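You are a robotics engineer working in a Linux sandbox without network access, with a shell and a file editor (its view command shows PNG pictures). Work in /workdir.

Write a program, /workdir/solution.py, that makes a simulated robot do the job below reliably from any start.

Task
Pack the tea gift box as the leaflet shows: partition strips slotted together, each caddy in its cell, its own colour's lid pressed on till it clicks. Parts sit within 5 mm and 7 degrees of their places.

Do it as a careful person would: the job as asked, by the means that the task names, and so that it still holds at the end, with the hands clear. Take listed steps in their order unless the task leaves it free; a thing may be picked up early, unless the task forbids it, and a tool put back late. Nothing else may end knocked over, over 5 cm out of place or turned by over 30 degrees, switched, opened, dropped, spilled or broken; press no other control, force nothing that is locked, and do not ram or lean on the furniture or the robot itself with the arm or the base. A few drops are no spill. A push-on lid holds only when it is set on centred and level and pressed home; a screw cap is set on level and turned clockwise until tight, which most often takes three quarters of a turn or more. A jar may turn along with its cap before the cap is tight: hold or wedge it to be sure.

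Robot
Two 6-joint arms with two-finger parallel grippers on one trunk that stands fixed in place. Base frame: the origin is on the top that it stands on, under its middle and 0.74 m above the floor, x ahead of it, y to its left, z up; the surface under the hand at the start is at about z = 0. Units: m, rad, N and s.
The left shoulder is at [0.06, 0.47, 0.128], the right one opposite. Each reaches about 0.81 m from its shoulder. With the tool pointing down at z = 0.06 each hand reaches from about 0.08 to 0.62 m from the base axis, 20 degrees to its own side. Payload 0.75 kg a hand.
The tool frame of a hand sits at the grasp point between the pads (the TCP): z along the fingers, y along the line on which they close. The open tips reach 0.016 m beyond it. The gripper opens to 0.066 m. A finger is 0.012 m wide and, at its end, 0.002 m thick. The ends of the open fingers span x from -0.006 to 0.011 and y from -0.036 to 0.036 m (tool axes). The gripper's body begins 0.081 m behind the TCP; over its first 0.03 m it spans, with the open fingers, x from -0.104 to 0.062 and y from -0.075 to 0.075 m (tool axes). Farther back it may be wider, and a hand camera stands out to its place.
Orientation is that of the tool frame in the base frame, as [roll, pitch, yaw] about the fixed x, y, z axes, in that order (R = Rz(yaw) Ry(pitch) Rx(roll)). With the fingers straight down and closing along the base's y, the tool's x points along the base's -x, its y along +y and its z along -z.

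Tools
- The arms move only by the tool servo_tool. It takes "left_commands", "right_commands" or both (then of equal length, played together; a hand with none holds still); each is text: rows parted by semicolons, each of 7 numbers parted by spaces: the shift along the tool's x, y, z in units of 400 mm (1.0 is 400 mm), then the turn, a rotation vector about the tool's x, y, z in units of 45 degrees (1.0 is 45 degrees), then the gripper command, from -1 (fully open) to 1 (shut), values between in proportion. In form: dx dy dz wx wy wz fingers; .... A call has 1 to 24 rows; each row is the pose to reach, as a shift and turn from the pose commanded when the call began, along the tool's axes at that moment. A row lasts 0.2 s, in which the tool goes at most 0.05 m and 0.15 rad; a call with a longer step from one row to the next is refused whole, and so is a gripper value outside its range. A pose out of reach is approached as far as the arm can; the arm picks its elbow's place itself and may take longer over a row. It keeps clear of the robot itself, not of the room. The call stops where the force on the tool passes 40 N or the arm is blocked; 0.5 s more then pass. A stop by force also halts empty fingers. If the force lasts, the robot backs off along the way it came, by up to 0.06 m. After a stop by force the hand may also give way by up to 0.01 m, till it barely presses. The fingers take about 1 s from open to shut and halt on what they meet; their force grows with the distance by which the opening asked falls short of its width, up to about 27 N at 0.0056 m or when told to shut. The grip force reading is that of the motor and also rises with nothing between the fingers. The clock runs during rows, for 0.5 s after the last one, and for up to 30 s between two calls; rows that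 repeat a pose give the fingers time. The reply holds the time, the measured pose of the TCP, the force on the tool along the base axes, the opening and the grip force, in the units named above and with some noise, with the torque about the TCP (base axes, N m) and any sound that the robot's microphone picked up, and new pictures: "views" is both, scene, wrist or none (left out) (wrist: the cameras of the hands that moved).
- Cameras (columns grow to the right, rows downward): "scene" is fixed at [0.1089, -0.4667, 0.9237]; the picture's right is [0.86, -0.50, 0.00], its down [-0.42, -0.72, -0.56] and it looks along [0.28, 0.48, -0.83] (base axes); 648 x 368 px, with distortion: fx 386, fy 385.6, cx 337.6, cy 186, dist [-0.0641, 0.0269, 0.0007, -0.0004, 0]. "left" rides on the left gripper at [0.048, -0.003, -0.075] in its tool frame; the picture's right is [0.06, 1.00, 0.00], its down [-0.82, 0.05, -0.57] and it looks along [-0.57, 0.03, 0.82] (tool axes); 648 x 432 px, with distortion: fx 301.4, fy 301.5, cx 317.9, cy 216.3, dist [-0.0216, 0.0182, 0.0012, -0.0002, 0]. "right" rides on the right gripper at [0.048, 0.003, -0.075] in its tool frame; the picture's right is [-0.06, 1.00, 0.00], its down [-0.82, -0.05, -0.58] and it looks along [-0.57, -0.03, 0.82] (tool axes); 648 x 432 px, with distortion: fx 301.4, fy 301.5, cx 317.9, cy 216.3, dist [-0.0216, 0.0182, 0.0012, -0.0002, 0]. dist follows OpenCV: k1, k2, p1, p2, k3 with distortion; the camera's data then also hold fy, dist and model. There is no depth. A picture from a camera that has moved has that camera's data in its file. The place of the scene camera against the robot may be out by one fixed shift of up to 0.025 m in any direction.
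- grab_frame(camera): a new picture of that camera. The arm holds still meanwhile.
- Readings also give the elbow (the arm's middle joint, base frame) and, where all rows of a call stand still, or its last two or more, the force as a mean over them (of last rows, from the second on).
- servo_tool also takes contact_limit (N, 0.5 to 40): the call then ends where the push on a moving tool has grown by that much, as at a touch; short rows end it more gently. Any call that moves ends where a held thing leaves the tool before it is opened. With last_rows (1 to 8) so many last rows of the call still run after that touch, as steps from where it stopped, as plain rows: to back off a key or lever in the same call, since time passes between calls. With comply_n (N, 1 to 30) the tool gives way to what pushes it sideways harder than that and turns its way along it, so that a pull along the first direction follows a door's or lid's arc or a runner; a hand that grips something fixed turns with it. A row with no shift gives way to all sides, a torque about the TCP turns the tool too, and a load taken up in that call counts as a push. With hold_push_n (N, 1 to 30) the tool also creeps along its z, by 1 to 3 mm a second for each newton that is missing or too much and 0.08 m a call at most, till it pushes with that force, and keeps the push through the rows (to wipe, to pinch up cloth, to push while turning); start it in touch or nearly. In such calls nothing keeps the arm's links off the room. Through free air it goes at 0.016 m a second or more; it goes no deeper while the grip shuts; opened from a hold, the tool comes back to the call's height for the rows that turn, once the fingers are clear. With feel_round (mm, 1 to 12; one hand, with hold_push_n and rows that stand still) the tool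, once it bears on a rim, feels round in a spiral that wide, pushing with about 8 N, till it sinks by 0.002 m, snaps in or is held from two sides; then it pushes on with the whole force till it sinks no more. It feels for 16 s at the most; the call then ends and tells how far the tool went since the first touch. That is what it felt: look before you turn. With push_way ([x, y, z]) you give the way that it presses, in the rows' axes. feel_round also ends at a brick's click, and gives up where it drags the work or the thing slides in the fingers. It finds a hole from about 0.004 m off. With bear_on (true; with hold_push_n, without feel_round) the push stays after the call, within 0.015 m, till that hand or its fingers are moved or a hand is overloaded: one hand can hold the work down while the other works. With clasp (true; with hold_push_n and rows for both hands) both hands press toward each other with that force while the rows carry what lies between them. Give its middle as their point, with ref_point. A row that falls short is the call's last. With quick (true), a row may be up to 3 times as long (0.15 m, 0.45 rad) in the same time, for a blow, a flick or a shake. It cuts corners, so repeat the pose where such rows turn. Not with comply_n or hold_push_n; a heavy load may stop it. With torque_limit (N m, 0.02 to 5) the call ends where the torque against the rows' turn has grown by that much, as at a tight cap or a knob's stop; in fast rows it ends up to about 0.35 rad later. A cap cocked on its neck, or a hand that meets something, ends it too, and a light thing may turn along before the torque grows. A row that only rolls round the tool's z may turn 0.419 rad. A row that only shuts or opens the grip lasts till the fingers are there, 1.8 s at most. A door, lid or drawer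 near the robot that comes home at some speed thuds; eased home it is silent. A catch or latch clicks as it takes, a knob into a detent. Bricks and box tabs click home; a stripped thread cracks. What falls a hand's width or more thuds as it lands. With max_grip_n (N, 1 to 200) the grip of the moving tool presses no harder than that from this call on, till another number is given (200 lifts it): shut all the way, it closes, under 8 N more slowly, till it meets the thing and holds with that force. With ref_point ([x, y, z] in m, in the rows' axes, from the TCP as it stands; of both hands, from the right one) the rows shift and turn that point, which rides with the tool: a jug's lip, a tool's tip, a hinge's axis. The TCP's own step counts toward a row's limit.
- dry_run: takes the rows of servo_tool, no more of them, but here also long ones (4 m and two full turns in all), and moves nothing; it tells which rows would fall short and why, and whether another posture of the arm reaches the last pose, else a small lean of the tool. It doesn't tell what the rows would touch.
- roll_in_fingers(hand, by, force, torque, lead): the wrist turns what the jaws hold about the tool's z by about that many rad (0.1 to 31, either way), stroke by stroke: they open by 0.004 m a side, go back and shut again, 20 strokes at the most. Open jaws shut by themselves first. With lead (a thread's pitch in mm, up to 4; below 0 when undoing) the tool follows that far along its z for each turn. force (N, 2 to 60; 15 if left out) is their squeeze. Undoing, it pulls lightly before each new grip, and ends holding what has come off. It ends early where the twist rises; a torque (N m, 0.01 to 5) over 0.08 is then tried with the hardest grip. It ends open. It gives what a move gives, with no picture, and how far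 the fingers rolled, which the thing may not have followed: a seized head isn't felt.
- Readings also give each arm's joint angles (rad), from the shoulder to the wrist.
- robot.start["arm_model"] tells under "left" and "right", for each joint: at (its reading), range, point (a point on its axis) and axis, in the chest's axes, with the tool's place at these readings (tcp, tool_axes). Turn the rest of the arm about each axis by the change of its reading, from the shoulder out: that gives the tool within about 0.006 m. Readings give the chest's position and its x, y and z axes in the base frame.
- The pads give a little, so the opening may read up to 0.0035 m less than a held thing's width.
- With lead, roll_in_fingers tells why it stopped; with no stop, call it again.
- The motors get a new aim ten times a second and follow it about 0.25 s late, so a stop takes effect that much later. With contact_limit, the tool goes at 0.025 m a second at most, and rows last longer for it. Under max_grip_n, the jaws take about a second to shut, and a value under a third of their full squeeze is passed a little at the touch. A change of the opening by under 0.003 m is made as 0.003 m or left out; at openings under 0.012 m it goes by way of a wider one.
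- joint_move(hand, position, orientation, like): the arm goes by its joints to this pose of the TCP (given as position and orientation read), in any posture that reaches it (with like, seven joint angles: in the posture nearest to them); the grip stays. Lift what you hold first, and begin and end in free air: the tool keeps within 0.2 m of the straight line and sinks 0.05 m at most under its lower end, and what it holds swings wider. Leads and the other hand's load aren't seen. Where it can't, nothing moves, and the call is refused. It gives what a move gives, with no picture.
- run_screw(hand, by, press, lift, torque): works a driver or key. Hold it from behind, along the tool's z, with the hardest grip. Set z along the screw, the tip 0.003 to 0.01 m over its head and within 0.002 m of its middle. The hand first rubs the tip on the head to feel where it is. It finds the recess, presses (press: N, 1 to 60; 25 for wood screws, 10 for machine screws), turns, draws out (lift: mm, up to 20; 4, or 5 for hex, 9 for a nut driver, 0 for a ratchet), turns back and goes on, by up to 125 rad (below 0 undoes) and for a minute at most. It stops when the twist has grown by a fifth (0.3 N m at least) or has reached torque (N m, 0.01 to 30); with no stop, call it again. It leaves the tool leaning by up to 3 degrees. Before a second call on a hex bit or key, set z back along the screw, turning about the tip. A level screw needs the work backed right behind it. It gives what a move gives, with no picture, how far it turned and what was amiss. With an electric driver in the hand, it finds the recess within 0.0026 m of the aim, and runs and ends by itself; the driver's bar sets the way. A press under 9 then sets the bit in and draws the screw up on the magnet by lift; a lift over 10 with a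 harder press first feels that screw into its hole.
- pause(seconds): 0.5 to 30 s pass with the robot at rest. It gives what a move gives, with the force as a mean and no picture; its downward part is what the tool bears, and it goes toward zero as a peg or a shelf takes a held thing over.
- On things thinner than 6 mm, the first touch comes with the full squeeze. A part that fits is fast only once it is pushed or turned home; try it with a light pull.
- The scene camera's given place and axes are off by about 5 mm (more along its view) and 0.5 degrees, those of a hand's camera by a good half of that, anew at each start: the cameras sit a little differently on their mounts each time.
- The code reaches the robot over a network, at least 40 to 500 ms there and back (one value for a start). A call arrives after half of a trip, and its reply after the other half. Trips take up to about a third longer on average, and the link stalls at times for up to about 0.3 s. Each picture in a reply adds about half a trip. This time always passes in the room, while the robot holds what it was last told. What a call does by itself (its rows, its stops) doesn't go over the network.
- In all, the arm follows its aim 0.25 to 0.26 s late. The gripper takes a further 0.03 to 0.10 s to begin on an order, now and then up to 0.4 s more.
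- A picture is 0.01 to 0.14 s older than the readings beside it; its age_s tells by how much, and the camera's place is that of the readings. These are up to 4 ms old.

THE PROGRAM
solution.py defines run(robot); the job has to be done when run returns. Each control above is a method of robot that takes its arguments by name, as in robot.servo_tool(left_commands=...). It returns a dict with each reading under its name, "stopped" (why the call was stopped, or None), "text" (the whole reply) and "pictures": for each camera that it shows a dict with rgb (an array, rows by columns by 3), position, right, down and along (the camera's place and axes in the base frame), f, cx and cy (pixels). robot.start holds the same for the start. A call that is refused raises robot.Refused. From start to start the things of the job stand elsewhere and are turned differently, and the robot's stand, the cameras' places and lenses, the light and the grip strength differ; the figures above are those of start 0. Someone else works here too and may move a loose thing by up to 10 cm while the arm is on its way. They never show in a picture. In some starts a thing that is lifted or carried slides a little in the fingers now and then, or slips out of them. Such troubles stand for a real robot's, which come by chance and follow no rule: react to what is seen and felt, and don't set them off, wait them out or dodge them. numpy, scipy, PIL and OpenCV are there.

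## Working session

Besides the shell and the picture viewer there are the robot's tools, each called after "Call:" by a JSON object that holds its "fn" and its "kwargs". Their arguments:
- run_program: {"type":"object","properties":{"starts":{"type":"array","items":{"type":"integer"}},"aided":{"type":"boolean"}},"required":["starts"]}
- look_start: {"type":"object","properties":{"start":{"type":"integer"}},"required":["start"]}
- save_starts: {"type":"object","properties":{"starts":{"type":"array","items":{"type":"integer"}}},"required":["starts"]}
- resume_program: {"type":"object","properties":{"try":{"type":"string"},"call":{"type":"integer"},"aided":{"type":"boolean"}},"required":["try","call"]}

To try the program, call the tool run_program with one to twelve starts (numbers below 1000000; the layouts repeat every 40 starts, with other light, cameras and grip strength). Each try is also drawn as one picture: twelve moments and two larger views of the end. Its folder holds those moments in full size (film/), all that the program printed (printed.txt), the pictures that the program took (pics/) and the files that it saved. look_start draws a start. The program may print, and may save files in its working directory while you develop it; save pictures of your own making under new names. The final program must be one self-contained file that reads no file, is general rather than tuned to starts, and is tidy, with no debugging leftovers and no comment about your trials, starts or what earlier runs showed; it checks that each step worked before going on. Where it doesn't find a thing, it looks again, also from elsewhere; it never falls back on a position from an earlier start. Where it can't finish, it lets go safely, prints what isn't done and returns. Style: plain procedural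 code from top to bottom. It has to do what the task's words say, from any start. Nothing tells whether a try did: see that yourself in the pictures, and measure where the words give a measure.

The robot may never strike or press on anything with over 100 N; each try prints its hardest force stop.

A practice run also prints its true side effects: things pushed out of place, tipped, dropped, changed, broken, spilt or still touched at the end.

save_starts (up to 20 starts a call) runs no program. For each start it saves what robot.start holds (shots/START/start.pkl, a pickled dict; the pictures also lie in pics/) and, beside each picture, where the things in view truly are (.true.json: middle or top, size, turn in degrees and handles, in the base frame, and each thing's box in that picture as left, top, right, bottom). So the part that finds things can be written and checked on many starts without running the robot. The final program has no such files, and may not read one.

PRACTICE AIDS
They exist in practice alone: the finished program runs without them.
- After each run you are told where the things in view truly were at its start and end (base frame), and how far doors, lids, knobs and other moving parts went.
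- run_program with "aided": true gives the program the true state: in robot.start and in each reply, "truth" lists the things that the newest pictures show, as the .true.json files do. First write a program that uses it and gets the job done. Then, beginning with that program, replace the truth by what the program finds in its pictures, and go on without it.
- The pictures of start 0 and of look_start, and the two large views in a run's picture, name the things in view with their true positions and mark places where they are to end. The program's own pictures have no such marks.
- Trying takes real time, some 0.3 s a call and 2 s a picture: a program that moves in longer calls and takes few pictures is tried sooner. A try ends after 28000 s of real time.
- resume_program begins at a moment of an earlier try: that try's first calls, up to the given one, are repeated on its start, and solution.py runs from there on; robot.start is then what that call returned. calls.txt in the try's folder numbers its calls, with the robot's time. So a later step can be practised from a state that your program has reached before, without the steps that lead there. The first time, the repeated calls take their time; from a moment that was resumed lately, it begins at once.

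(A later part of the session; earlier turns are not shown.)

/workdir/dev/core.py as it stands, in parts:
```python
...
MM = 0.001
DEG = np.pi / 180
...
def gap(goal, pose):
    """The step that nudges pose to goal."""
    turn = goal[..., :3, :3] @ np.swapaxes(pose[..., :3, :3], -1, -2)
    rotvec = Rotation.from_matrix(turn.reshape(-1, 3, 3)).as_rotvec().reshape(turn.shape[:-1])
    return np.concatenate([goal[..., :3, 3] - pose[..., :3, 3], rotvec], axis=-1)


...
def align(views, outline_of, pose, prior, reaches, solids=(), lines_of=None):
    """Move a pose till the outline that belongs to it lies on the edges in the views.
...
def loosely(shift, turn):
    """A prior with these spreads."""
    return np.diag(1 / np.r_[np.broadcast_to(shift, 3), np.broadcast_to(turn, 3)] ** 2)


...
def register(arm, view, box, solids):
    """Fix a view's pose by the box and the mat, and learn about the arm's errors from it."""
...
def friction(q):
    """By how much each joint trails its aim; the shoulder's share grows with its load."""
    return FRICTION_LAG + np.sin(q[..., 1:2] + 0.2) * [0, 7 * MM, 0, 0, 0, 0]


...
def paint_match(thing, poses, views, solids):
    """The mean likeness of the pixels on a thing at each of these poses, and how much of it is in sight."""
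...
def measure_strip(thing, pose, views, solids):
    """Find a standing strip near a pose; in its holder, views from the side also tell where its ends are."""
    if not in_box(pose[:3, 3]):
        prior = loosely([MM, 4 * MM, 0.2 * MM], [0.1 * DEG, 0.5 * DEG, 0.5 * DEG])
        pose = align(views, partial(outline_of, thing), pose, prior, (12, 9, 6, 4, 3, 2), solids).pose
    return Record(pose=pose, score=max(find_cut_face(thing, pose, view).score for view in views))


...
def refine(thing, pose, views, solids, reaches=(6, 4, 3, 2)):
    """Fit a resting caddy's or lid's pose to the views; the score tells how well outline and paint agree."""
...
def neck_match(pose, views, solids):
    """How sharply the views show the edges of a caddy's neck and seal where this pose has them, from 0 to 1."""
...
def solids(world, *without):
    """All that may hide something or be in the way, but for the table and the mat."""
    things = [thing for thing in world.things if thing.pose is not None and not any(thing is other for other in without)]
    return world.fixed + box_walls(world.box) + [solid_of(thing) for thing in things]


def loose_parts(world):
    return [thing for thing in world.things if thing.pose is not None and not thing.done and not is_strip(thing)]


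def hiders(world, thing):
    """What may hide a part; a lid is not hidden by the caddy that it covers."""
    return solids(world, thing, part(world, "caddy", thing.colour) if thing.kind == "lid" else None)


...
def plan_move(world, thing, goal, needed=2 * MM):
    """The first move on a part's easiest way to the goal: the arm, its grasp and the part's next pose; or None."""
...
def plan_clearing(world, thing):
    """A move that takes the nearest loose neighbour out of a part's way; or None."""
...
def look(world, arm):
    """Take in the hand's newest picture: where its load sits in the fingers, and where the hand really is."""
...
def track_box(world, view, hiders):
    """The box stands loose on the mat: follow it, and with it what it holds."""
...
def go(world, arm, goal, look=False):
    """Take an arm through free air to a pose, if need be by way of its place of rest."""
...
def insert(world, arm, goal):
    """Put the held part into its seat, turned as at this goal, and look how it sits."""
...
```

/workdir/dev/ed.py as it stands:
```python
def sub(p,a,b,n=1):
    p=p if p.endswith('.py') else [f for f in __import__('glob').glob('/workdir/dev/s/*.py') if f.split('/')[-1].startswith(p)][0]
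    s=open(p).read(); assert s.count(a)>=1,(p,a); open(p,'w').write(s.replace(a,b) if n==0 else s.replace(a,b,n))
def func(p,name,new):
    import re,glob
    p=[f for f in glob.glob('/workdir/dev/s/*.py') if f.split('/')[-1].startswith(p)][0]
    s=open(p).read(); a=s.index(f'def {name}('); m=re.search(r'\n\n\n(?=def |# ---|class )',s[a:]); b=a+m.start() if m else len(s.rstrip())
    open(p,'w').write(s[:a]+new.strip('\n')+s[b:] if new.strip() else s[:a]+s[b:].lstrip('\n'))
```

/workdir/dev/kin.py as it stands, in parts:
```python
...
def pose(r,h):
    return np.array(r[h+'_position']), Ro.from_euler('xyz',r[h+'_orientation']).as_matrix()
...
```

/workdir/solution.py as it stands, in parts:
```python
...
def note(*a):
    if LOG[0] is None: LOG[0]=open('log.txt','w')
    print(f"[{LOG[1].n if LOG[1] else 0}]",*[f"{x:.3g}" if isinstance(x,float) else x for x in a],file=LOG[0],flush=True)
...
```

```bash
cd /workdir/dev; cat s/80_work.py
```

```text
# ---------------------------------------------------------------- looking

def newest_view(arm):
    if arm.name not in (arm.reply.get("pictures") or {}):
        take(arm, arm.robot.grab_frame(camera=arm.name))
    return make_view(arm, arm.reply)


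def lose(thing):
    """Mark a part as one that has to be searched for."""
    thing.pose, thing.last_seen = None, thing.pose


def look(world, arm):
    """Take in the hand's newest picture: where its load sits in the fingers, and where the hand really is."""
    view = newest_view(arm)
    place_view(arm, view)
    if arm.held:
        find_grip(arm, view)
    view.registered = register(arm, view, world.box, solids(world, arm.held))
    arm.bias = gap(view.camera @ inv(arm.mount), true_pose(arm.errors, view.q))
    if view.registered and norm(view.camera[:2, 3] - world.box[:2, 3]) < 0.2:
        track_box(world, view, solids(world, arm.held))
    return view


def track_box(world, view, hiders):
    """The box stands loose on the mat: follow it, and with it what it holds."""
    fit = align([view], box_outline, world.box, loosely([MM, MM, 0.01 * MM], [1e-4, 1e-4, 0.4 * DEG]), (5, 3, 2), hiders)
    note("box", fit.count, fit.share, gap(fit.pose, np.eye(4))[[0, 1, 5]] / [MM, MM, DEG])
    if fit.count > 30 and fit.share > 0.5:
        for thing in world.things:
            if thing.pose is not None and in_box(thing.pose[:3, 3]):
                thing.pose = fit.pose @ inv(world.box) @ thing.pose
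        world.box = fit.pose


def find_grip(arm, view):
    """Fit the held part's pose in the tool frame, and mask the part out of the view."""
    thing, grip, pads = arm.held, arm.grip, frame(PAD)
    own = Record(**{**vars(view), "camera": arm.mount})
    if is_strip(thing):
        arm.grip = find_droop(thing, arm.first_grip, own)
    else:
        steady, slid = (align([own], partial(seen_from, inv(pads) @ grip, partial(outline_of, thing)), pads,
                              loosely([shift, 0.3 * MM, shift], [0.4 * DEG, turn, 0.4 * DEG]), reaches)
                        for shift, turn, reaches in ((0.5 * MM, 0.6 * DEG, (6, 4, 3, 2)), (3 * MM, 5 * DEG, (24, 16, 11, 7, 4, 3, 2))))
        arm.grip = (slid if slid.share > steady.share + 0.12 else steady).pose @ inv(pads) @ grip
        note("grip", steady.count, steady.share, slid.share, gap(arm.grip, grip) / [MM, MM, MM, DEG, DEG, DEG], gap(slid.pose, pads) / [MM, MM, MM, DEG, DEG, DEG])
    points = apply(arm.grip, part_points(thing))
    pixels, depth = project(own, points)
    mask = np.zeros(view.free.shape, np.uint8)
    cv2.fillConvexPoly(mask, cv2.convexHull(np.int32(pixels[depth > 0.02])), 1)
    view.free = view.free & (cv2.dilate(mask, np.ones((13, 13), np.uint8)) == 0)


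def calibrate(world, arm):
    """Take an arm's pictures of the whole table and learn its errors from them. Gives the views."""
    views = []
    for stand in BOX_STANDS + TABLE_STANDS:
        move(arm, stand_pose(arm, stand), step=0.04, look=True)
        views.append(newest_view(arm))
        reset_command(arm)
    move(arm, stand_pose(arm, REST_STAND))
    find_mount(arm, views[:len(BOX_STANDS)])
    for first in views:
        place_view(arm, first)
        box = find_box(first)
        if box is not None:
            break
    else:
        raise Hopeless("the box was not found")
    centre_on(arm, box)
    for view in [first] + views + views:
        register(arm, view, world.box, solids(world))
    if len(arm.sightings) < 4:
        raise Hopeless(f"the {arm.name} hand could not tell where it is")
    balance(arm, views)
    note("calibrated", arm.name, len(arm.sightings))
    return views


def survey(world):
    """Calibrate both arms, read the leaflet and find all parts; those not found are searched for later."""
    for arm in world.arms:
        reset_command(arm)
        move(arm, stand_pose(arm, REST_STAND))
    views = [view for arm in world.arms for view in calibrate(world, arm)]
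    world.layout, sure, leaflet = read_leaflet(views)
    for arm, stand in product(world.arms, LEAFLET_STANDS):
        if sure < 0.3:
            travel(world, arm, stand_pose(arm, stand), look=True)
            views.append(look(world, arm))
            world.layout, sure, leaflet = read_leaflet(views)
    note("leaflet", sure, "".join(colour[:3] for colour in world.layout), leaflet[0][1, 3])
    if sure < 0.1:
        raise Hopeless("the leaflet could not be read")
    left, right = (arm.errors[13:16] * [1, 1, 0] for arm in world.arms)
    world.fixed += [leaflet, (frame(left), ARM_BASE, True), (frame(right), ARM_BASE, True),
                    (frame((left + right) / 2 - SHOULDER["left"][0] * X), POST, True)]
    for thing in filter(is_strip, world.things):
        fit = measure_strip(thing, thing.pose, views, solids(world, thing))
        note(thing.kind, fit.score, gap(fit.pose, thing.pose) / [MM, MM, MM, DEG, DEG, DEG])
        thing.pose = fit.pose
    locate([thing for thing in world.things if thing.pose is None], views, solids(world))
    note("found", [(t.kind[0] + t.colour, round(float(t.score), 2) if t.pose is not None else None) for t in world.things[4:]])


def review(world, things, views):
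    """Bring resting parts' poses up to date where the views show them; a part that has gone gets None."""
    for thing in things:
        fit = refine(thing, thing.pose, views, hiders(world, thing), (9, 6, 4, 3, 2))
        if fit.score > 0.4 and norm(gap(fit.pose, thing.pose)[:3]) > 3 * MM:
            note("moved", thing.kind, thing.colour, fit.score, gap(fit.pose, thing.pose) / [MM, MM, MM, DEG, DEG, DEG])
            thing.pose = fit.pose
        elif fit.score < 0.15 and fit.count > 45 and paint_match(thing, thing.pose[None], views, hiders(world, thing))[1] > 0.7:
            note("gone", thing.kind, thing.colour, fit.score, fit.count)
            lose(thing)


def search_for(world, thing):
    """Look for a part, first where it was last seen, then around there, then over the whole table."""
    views, spot = [], thing.last_seen[:3, 3]
    for arm in sorted(world.arms, key=lambda arm: norm(arm.errors[13:16] - spot)):
        spread_fingers(arm, FULL_OPENING)
        stands = [stand_pose(arm, stand) for stand in BOX_STANDS + TABLE_STANDS]
        stands.sort(key=lambda pose: norm((pose[:3, 3] + pose[:3, 2] * pose[2, 3] - spot)[:2]))
        for count, stand in enumerate(stands, 1):
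            travel(world, arm, stand, look=True)
            views.append(look(world, arm))
            if is_strip(thing):
                fit = measure_strip(thing, thing.last_seen, views, solids(world))
                found = count > 3 and fit.score > 0.3
            else:
                fit = refine_either_way(thing, thing.last_seen, views, hiders(world, thing), (9, 6, 4, 3, 2))
                found = count > 1 and fit.score > 0.55
            if found:
                thing.pose = fit.pose
                return
            if count in (4, 8, len(stands)):
                review(world, loose_parts(world), views)
                missing = [other for other in world.things if other.pose is None and not is_strip(other)]
                locate(missing, views, solids(world))
                note("search", [(t.kind, t.colour, (float(t.score), t.pose[:3, 3] / MM, t.pose[:3, 2]) if t.pose is not None else None) for t in missing])
                if thing.pose is not None and (thing.score > 0.5 or len(views) == 2 * len(stands)):
                    return
                thing.pose = None
    raise Trouble(f"the {thing.colour} {thing.kind} was not found")


# ---------------------------------------------------------------- handling

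def go(world, arm, goal, look=False):
    """Take an arm through free air to a pose, if need be by way of its place of rest."""
    reset_command(arm)
    start, rest, load = true_pose(arm.errors, arm.aim), stand_pose(arm, REST_STAND), (arm.held, arm.grip)
    route = plan_route(world, arm, start, goal, *load)
    if route is None:
        halves = [plan_route(world, arm, *ends, *load) for ends in ((start, rest), (rest, goal))]
        if None in halves:
            raise Trouble("the way is not free")
        route = halves[0] + halves[1]
    if not move(arm, *route, step=0.025 if arm.held else 0.035, look=look):
        raise Trouble("the arm was stopped on its way")


def travel(world, arm, goal, look=False):
    """Take an arm to a pose, after parking the other one."""
    for other in world.arms:
        rest = stand_pose(other, REST_STAND)
        if other is not arm and norm(gap(rest, tool_pose(other))[:3]) > 0.02:
            go(world, other, rest)
    go(world, arm, goal, look)


def aimed(arm, pose):
    """The pose to ask for, given how far the hand was last seen to be from where it was thought to be."""
    return nudged(pose, -arm.bias)


def sight(world, arm, thing):
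    """Look at a resting part and bring its pose up to date. Gives the view."""
    view = look(world, arm)
    if is_strip(thing):
        fit = find_cut_face(thing, thing.pose, view)
        thing.mottle = mottle_along(thing, fit.pose[None], view)[0]
    else:
        fit = refine(thing, thing.pose, [view], hiders(world, thing), (14, 9, 6, 4, 3, 2))
        if thing.kind == "caddy" and fit.pose[2, 2] > 0.5 and neck_match(fit.pose, [view], hiders(world, thing)) < 0.2:
            fit.score = fit.share = 0.0
        if thing.kind == "caddy": note("neck", neck_match(fit.pose, [view], hiders(world, thing)), fit.pose[2, 2])
    note("sight", view.registered, arm.bias[:3] / MM, fit.count, fit.share, fit.score, gap(fit.pose, thing.pose) / [MM, MM, MM, DEG, DEG, DEG])
    if fit.score > 0.2 or (fit.share > 0.55 and fit.count > 25):
        thing.pose = fit.pose
    elif not thing.done:
        lose(thing)
        raise Trouble("it is not where it was")
    if covers(world, thing):
        part(world, "caddy", thing.colour).pose[:2, 3] = thing.pose[:2, 3]
    return view


def covers(world, thing):
    """Whether this is a lid that sits on its caddy."""
    return thing.kind == "lid" and apart(thing.pose, raised(part(world, "caddy", thing.colour).pose, LID_SEAT)) < 0.009


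def centred(thing, grip):
    """A part's pose in the tool frame once the pads have drawn it to their middle and squared it up."""
    axis = grip[:3, 0 if is_strip(thing) else 2]
    wanted = Y * np.sign(axis[1]) if is_strip(thing) else unit(axis * [1, 0, 1])
    return nudged(grip, np.r_[-grip[1, 3] * Y, np.cross(axis, wanted)])


def pick(world, arm, thing, grasp, wary):
    """Take a part and lift it."""
    planned = thing.pose
    spread_fingers(arm, SPREAD_FINGERS[thing.kind] if is_strip(thing) else FULL_OPENING)
    travel(world, arm, viewpoint(thing.pose @ grasp, VIEW_HEIGHT), look=True)
    view = sight(world, arm, thing)
    near = [other for other in loose_parts(world) if other is not thing and norm(gap(other.pose, planned)[:3]) < 0.11]
    review(world, near if wary else [], [view])
    if any(other.pose is None for other in near) or apart(thing.pose, planned) > 0.007:
        raise Trouble("something has been moved")
    spread_fingers(arm, SPREAD_FINGERS[thing.kind])
    entry = apply(thing.pose, part_points(thing))[:, 2].max() - (thing.pose @ grasp @ frame(TIP * Z))[2, 3]
    move(arm, aimed(arm, raised(thing.pose @ grasp, entry + 0.014)), step=0.02, look=True)
    sight(world, arm, thing)
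    if apart(thing.pose, planned) > 0.009:
        raise Trouble("it has been moved")
    if descend(arm, aimed(arm, thing.pose @ grasp), entry) > 4 * MM:
        raise Trouble("the fingers met something")
    set_fingers(arm, 0)
    note("width", opening(arm), arm.reply[arm.name + "_gripper_force"])
    if abs(opening(arm) + MM - 2 * HALF[thing.kind][0]) > min(4 * MM, HALF[thing.kind][0]):
        raise Trouble("the fingers missed it")
    arm.held = thing
    arm.grip = arm.first_grip = centred(thing, inv(nudged(tool_pose(arm), arm.bias)) @ thing.pose)
    note("GRIP", arm.name, thing.kind, thing.colour, list(np.round(arm.grip.ravel(), 5).tolist()))
    rise(arm, headroom(thing, thing.pose), 0.012)


def seat_of(world, thing):
    """The pose at which a part belongs; a loose lid belongs on its caddy, wherever in its cell that stands."""
    seat = world.box @ thing.place
    if thing.kind == "lid" and not thing.clicked:
        seat[:2, 3] = part(world, "caddy", thing.colour).pose[:2, 3]
    return seat


def set_down(world, arm, goal):
    """Set the held part down on the table."""
    travel(world, arm, raised(goal @ inv(arm.grip), headroom(arm.held, goal)))
    entry = 0.012 if is_strip(arm.held) else 0.0
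    move(arm, aimed(arm, raised(goal, entry + 0.014) @ inv(arm.grip)), step=0.015, look=True)
    look(world, arm)
    descend(arm, aimed(arm, goal @ inv(arm.grip)), entry)
    let_go(arm, goal)


def insert(world, arm, goal):
    """Put the held part into its seat, turned as at this goal, and look how it sits."""
    thing, entry = arm.held, ENTRY[arm.held.kind]
    spin, arm.heard = frame(turn=(inv(seat_of(world, thing)) @ goal)[:3, :3]), ""
    travel(world, arm, raised(goal @ inv(arm.grip), headroom(thing, goal)))
    for aside in np.array([[0, 0, 0], [0, 0, 0], [1, 1, 0], [-1, -1, 0], [1, -1, 0], [-1, 1, 0]]) * MM:
        move(arm, aimed(arm, raised(goal, entry + 0.014) @ inv(arm.grip)), step=0.015, look=True)
        view = look(world, arm)
        note("put", view.registered, arm.bias / [MM, MM, MM, DEG, DEG, DEG])
        goal = seat_of(world, thing) @ spin
        short = descend(arm, aimed(arm, shifted(goal, aside) @ inv(arm.grip)), entry)
        if short < max(entry / 4, 4 * MM) or "snap" in arm.heard:
            break
        note("JAM", short / MM)
        rise(arm, entry + 0.020 - short)
        reset_command(arm)
    else:
        raise Trouble("it does not go in")
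    let_go(arm, goal)
    thing.clicked |= "snap" in arm.heard
    spread_fingers(arm, FULL_OPENING)
    move(arm, viewpoint(goal @ inv(arm.grip), VIEW_HEIGHT), step=0.02, look=True)
    sight(world, arm, thing)


def press(world, arm, lid):
    """Bear down on a lid with the fingertips, ever harder till it clicks."""
    turn = tool_pose(arm)[:3, :3]
    touch = aimed(arm, frame(lid.pose[:3, 3] + HALF["lid"][2] * Z - turn @ [0.006, 0, TIP], turn))
    spread_fingers(arm, 0.014)
    move(arm, raised(touch, 0.016), step=0.02)
    descend(arm, touch, 0.0)
    lever = gap(forward(arm.aim + 1e-5 * np.eye(6)), forward(arm.aim))[:, 2] / 1e-5
    for load in range(8, 52, 4):
        leads = -np.array([[load - 2], [load]]) * lever / STIFFNESS + arm.way * friction(arm.aim)
        free = play(arm, np.tile(arm.aim, (2, 1)), leads)
        slid = gap(touch, tool_pose(arm))
        note("press", load, push(arm), slid / [MM, MM, MM, DEG, DEG, DEG], arm.heard)
        if not free or "snap" in arm.heard or push(arm) > 33 or norm(slid[:3]) > 0.008:
            break
        arm.aim = joints_for(arm, shifted(true_pose(arm.errors, arm.aim), slid[:3] * [0.5, 0.5, 0]))
    if free:
        play(arm, np.tile(arm.aim, (4, 1)), -np.linspace(load, 0, 5)[1:, None] * lever / STIFFNESS)
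    lid.clicked = "snap" in arm.heard
    lid.pose = raised(lid.pose, -MM * lid.clicked)
    move(arm, viewpoint(touch, 0.025), step=0.01)
    spread_fingers(arm, FULL_OPENING)
    reset_command(arm)
    move(arm, viewpoint(touch, VIEW_HEIGHT - 0.012), step=0.02, look=True)
    sight(world, arm, lid)


def let_go(arm, pose):
    """Leave the held part at this pose: open the fingers a little and draw them up."""
    thing, arm.held = arm.held, None
    thing.pose = pose
    set_fingers(arm, 2 * HALF[thing.kind][0] + 0.011)
    rise(arm, 0.03, 0.008)
    reset_command(arm)


def clear_hands(world):
    """After trouble: take a part that is still held back to where it came from, and lift the hands clear."""
    for arm in world.arms:
        thing = arm.held
        if thing:
            rise(arm, headroom(thing, tool_pose(arm) @ arm.grip))
            set_down(world, arm, thing.pose)
            lose(thing)
        if tool_pose(arm)[2, 3] < 0.12:
            set_fingers(arm, max(opening(arm), 0.012) + 0.008)
            rise(arm, 0.13 - tool_pose(arm)[2, 3])


def finished(world, thing):
    """Whether a part sits in its place, and a lid has clicked."""
    return apart(seat_of(world, thing), thing.pose) < 0.005 and (thing.clicked or thing.kind != "lid")


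def carry(world, plan, wary):
    """Make one move of a part: into its seat, or to a free place on the table."""
    thing, arm, grasp, stop = plan.thing, plan.arm, plan.grasp, plan.stop
    note("plan", thing.kind, thing.colour, arm.name, describe(thing.pose @ grasp), describe(stop @ grasp))
    arm.snags.append(thing.pose @ grasp)
    if in_box(stop[:3, 3]) and thing.kind == "lid" and not covers(world, thing):
        spread_fingers(arm, FULL_OPENING)
        travel(world, arm, viewpoint(stop @ grasp, VIEW_HEIGHT), look=True)
        sight(world, arm, part(world, "caddy", thing.colour))
    pick(world, arm, thing, grasp, wary)
    arm.snags[-1] = stop @ grasp
    if not in_box(stop[:3, 3]):
        set_down(world, arm, stop)
    else:
        insert(world, arm, stop)
        if covers(world, thing) and not thing.clicked:
            press(world, arm, thing)
        if not finished(world, thing):
            raise Trouble("it does not sit right")
    arm.snags.pop()


def bring(world, thing):
    """Bring a part to its place, and try again after trouble. Gives up after too many tries."""
    troubles = 0
    for arm in world.arms:
        arm.snags = []
    for _ in range(14):
        try:
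            if troubles:
                clear_hands(world)
            for other in world.things:
                if other.pose is None and (other is thing or other.searches < 2):
                    other.searches += 1
                    search_for(world, other)
            thing.done = finished(world, thing)
            if thing.done or troubles > 5:
                return
            seat = seat_of(world, thing)
            plan = plan_move(world, thing, seat) or plan_clearing(world, thing) or plan_move(world, thing, seat, -3 * MM)
            if plan is None:
                lose(thing)
                raise Trouble("no hand can take it there")
            carry(world, plan, wary=troubles == 0)
        except (Trouble, world.arms[0].robot.Refused) as trouble:
            print(f"{thing.colour} {thing.kind}: {trouble}")
            note("TROUBLE", trouble)
            troubles += 1
            if thing.pose is None and thing.searches > 4:
                return
```

```bash
cd /workdir/dev; rm -rf s_v28; cp -r s s_v28; cat > /tmp/e.py <<'EOF'
import sys; sys.path.insert(0,'/workdir/dev')
from ed import sub, func
# leftovers
sub('80','''    view.registered = register(arm, view, world.box, solids(world, arm.held))
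''','''    registered = register(arm, view, world.box, solids(world, arm.held))
''')
sub('80','''    if view.registered and norm(view.camera[:2, 3] - world.box[:2, 3]) < 0.2:
        track_box(world, view, solids(world, arm.held))
''','''    note("look", registered, arm.bias / [MM, MM, MM, DEG, DEG, DEG])
    if registered and norm(view.camera[:2, 3] - world.box[:2, 3]) < 0.2:
        track_box(world, view, solids(world, arm.held))
''')
sub('80','def track_box(world, view, hiders):','def track_box(world, view, in_front):')
sub('80','''    fit = align([view], box_outline, world.box, loosely([MM, MM, 0.01 * MM], [1e-4, 1e-4, 0.4 * DEG]), (5, 3, 2), hiders)
''','''    prior = loosely([MM, MM, 0.01 * MM], [1e-4, 1e-4, 0.4 * DEG])
    fit = align([view], box_outline, world.box, prior, (5, 3, 2), in_front)
''')
sub('80','''        view = look(world, arm)
        note("put", view.registered, arm.bias / [MM, MM, MM, DEG, DEG, DEG])
''','''        look(world, arm)
''')
sub('80','''        if thing.kind == "caddy": note("neck", neck_match(fit.pose, [view], hiders(world, thing)), fit.pose[2, 2])
''','')
sub('80','note("sight", view.registered, ','note("sight", ')
sub('80','''        fit = measure_strip(thing, thing.pose, views, solids(world, thing))
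        note(thing.kind, fit.score, gap(fit.pose, thing.pose) / [MM, MM, MM, DEG, DEG, DEG])
        thing.pose = fit.pose
''','''        thing.pose = measure_strip(thing, thing.pose, views, solids(world, thing)).pose
''')
sub('80','''        steady, slid = (align([own], partial(seen_from, inv(pads) @ grip, partial(outline_of, thing)), pads,
                              loosely([shift, 0.3 * MM, shift], [0.4 * DEG, turn, 0.4 * DEG]), reaches)
                        for shift, turn, reaches in ((0.5 * MM, 0.6 * DEG, (6, 4, 3, 2)), (3 * MM, 5 * DEG, (24, 16, 11, 7, 4, 3, 2))))
''','''        outline = partial(seen_from, inv(pads) @ grip, partial(outline_of, thing))
        tight = loosely(np.array([0.5, 0.3, 0.5]) * MM, np.array([0.4, 0.6, 0.4]) * DEG)
        loose = loosely(np.array([3, 0.3, 3]) * MM, np.array([0.4, 5, 0.4]) * DEG)
        steady = align([own], outline, pads, tight, (6, 4, 3, 2))
        slid = align([own], outline, pads, loose, (24, 16, 11, 7, 4, 3, 2))
''')
sub('80','''        fit = refine(thing, thing.pose, views, hiders(world, thing), (9, 6, 4, 3, 2))
        if fit.score > 0.4''','''        in_front = hiders(world, thing)
        fit = refine(thing, thing.pose, views, in_front, (9, 6, 4, 3, 2))
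        if fit.score > 0.4''')
sub('80','paint_match(thing, thing.pose[None], views, hiders(world, thing))[1] > 0.7','paint_match(thing, thing.pose[None], views, in_front)[1] > 0.7')
sub('80','''        fit = refine(thing, thing.pose, [view], hiders(world, thing), (14, 9, 6, 4, 3, 2))
        if thing.kind == "caddy" and fit.pose[2, 2] > 0.5 and neck_match(fit.pose, [view], hiders(world, thing)) < 0.2:
''','''        in_front = hiders(world, thing)
        fit = refine(thing, thing.pose, [view], in_front, (14, 9, 6, 4, 3, 2))
        if thing.kind == "caddy" and fit.pose[2, 2] > 0.5 and neck_match(fit.pose, [view], in_front) < 0.2:
''')
sub('80','''    near = [other for other in loose_parts(world) if other is not thing and norm(gap(other.pose, planned)[:3]) < 0.11]
''','''    near = [other for other in loose_parts(world) if other is not thing and norm(gap(other.pose, planned)[:3]) < 0.11]
''')
sub('80','''            plan = plan_move(world, thing, seat) or plan_clearing(world, thing) or plan_move(world, thing, seat, -3 * MM)
''','''            plan = (plan_move(world, thing, seat) or plan_clearing(world, thing)
                    or plan_move(world, thing, seat, needed=-3 * MM))
''')
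# names that shadow functions
for p in ('50','80'):
    sub(p,'look=False','picture=False',0); sub(p,'look=True','picture=True',0) if p=='80' else None
sub('50','if look and first','if picture and first'); sub('50','ways * friction(aims), look)','ways * friction(aims), picture)')
sub('80','look=look','picture=picture'); sub('80','go(world, arm, goal, look)','go(world, arm, goal, picture)')
sub('60','''    droop, slide = np.reshape''','''    dip, slide = np.reshape''')
sub('60','np.maximum(droop, 0)','np.maximum(dip, 0)'); sub('60','droop[:, 0]','dip[:, 0]'); sub('60','droop[best, 0]','dip[best, 0]',0)
EOF
python /tmp/e.py && cat > build.py <<'EOF'
import glob,sys,re
def src(): return ''.join(open(f).read() for f in sorted(glob.glob('/workdir/dev/s/*.py')))
def stripped(): return ''.join(l for l in src().splitlines(True) if not re.match(r'\s*note\(',l))
if __name__=='__main__':
    s=src(); open('/workdir/dev/core.py','w').write(s)
    if len(sys.argv)>1:
        if sys.argv[1]=='final': s=stripped()
        else:
            for f in sys.argv[1:]: s+='\n\n'+open(f'/workdir/dev/{f}.py').read()
        open('/workdir/solution.py','w').write(s.rstrip()+'\n')
EOF
cat > lint.py <<'EOF'
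import ast,sys,builtins,collections
sys.path.insert(0,'/workdir/dev'); import build
s=build.stripped(); t=ast.parse(s)
for i,l in enumerate(s.splitlines(),1):
    if len(l)>120: print('LONG',i,len(l),l.strip()[:200])
top=set()
for n in t.body:
    if isinstance(n,(ast.FunctionDef,ast.ClassDef)): top.add(n.name)
    elif isinstance(n,ast.Assign): top|={x.id for g in n.targets for x in ast.walk(g) if isinstance(x,ast.Name)}
    elif isinstance(n,(ast.Import,ast.ImportFrom)): top|={a.asname or a.name for a in n.names}
loads=collections.Counter(n.id for n in ast.walk(t) if isinstance(n,ast.Name) and isinstance(n.ctx,ast.Load))
print('unused top',[n for n in top if not loads[n]])
for f in t.body:
    if isinstance(f,ast.FunctionDef):
        st={n.id for n in ast.walk(f) if isinstance(n,ast.Name) and isinstance(n.ctx,ast.Store)}|{n.arg for n in ast.walk(f) if isinstance(n,ast.arg)}|{n.name for n in ast.walk(f) if isinstance(n,(ast.FunctionDef,ast.ExceptHandler)) and n is not f}
        ld={n.id for n in ast.walk(f) if isinstance(n,ast.Name) and isinstance(n.ctx,ast.Load)}
        if st-ld-{'_'}: print('unused',f.name,st-ld-{'_'})
        if ld-st-top-set(dir(builtins)): print('UNDEFINED',f.name,ld-st-top-set(dir(builtins)))
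        if st&top: print('shadow',f.name,st&top)
at=collections.Counter(n.attr for n in ast.walk(t) if isinstance(n,ast.Attribute) and isinstance(n.ctx,ast.Load))
print('attr unused',{n.attr for n in ast.walk(t) if isinstance(n,ast.Attribute) and isinstance(n.ctx,ast.Store) and not at[n.attr]}|{k.arg for n in ast.walk(t) if isinstance(n,ast.Call) and getattr(n.func,'id','')=='Record' for k in n.keywords if k.arg and not at[k.arg]})
EOF
python lint.py
```

```text
LONG 57 125 BOX_STANDS = [(0.33, 0.05, 0.19, 0, -5), (0.21, 0.03, 0.17, 0, 10), (0.36, 0.04, 0.15, -40, 25), (0.38, 0.13, 0.17, -80, 15)]
LONG 298 123 spots = pixels[:, None, None] + normal[:, None, None] * offsets[:, None, None] + along[:, None, None] * spread[:, None]
LONG 309 122 return outline[:, :3], normal, offsets[best[1]] + np.clip(0.25 * (before - after)[best] / bow, -0.5, 0.5), crest[best]
LONG 445 124 [line([x + k, y - 0.36, MAT_TOP], [x + k, y + 0.36, MAT_TOP], X, BRIGHTER, 0.0099) for k in np.arange(-7, 8) * 0.02]
LONG 446 129 + [line([x - 0.14, y + k, MAT_TOP], [x + 0.14, y + k, MAT_TOP], Y, BRIGHTER, 0.0097) for k in np.arange(-18, 19) * 0.02])
LONG 460 132 [(frame([x, y, 0.014]), np.array([0.009, 0.005, 0.006]), False) for x in HOLDERS["short strip"] for y in (-0.036, 0.036)]
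LONG 546 134 fingers=-1.0, held=None, grip=None, heard="", snags=[], bias=np.zeros(6), way=np.zeros(6), command=None, adrift=True)
LONG 722 121 sides = np.concatenate([arc(radius, heights, toward + side * graze + 0 * heights, contrast) for side in (-1, 1)], -2)
LONG 745 126 (rim_outline(radius, shoulder, 0.0, eye, tint, count, near=True), beside & (eye[..., 2:] < shoulder + 0.02)),
LONG 747 133 (rim_outline(NECK_RADIUS + MM, shoulder - 0.7 * MM, 0.0, eye, -on_neck, count, near=True), beside & (facing > 0.5)),
LONG 811 121 return pixels, depth, lookup(view.free, pixels) & (depth > 0.02) & (norm(points - view.camera[:3, 3], axis=-1) < 0.5)
LONG 892 122 with_axis(spots[border] + (half + 0.0045) * Z, np.arctan2(outward[border, 1], outward[border, 0]), 14 * DEG)]
LONG 1005 121 scores[(norm(poses[:, :3, 3] - best[:3, 3], axis=1) < 0.025) & (np.abs(poses[:, :3, 2] @ best[:3, 2]) > 0.7)] = 0
LONG 1017 121 for thing, scores in zip(group, promise(kind, spots, [thing.colour for thing in group], views) if group else ()):
LONG 1039 125 cells = np.round(np.array([(row, column) for row in (1, 0) for column in (3, 2, 1, 0)]) * PLAN_PITCH / 0.002).astype(int)
LONG 1053 130 return pointing(np.array([x, arm.side * y, z]) - SHOULDER[arm.name] + arm.errors[13:16], arm.side * heading * DEG, lean * DEG)
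LONG 1058 121 things = [thing for thing in world.things if thing.pose is not None and not any(thing is other for other in without)]
LONG 1073 123 back, across, outer, side = np.meshgrid(np.array([0, 6, 13, 21, 30, 40, 51, 63, 80]) * MM, [-1, 0, 1], [0, 1], [-1, 1])
LONG 1195 126 stages = [stage for stage in stages_for(world, other) if stage[2, 2] > 0.5 and distance(stage, thing.pose) > 0.12]
LONG 1196 124 stages.sort(key=lambda stage: distance(stage, other.pose) - 2 * distance_to(solids(world, other), stage[:3, 3]))
LONG 1623 121 return Record(arms=[make_arm(robot, name) for name in SHOULDER], things=things, fixed=holder_blocks(), box=np.eye(4))
unused top ['run']
shadow distance_to {'solids'}
shadow hidden {'solids'}
shadow align {'outline_of', 'solids'}
shadow finger_outline {'opening'}
unused find_mount {'eye'}
shadow seen_from {'outline_of'}
shadow register {'solids'}
shadow round_outline {'part'}
shadow paint_match {'solids'}
shadow promise {'sight'}
shadow measure_strip {'solids'}
shadow refine {'solids'}
shadow neck_match {'solids'}
shadow refine_either_way {'solids'}
shadow candidates {'solids'}
shadow locate {'solids'}
unused can_begin {'world'}
attr unused set()
```

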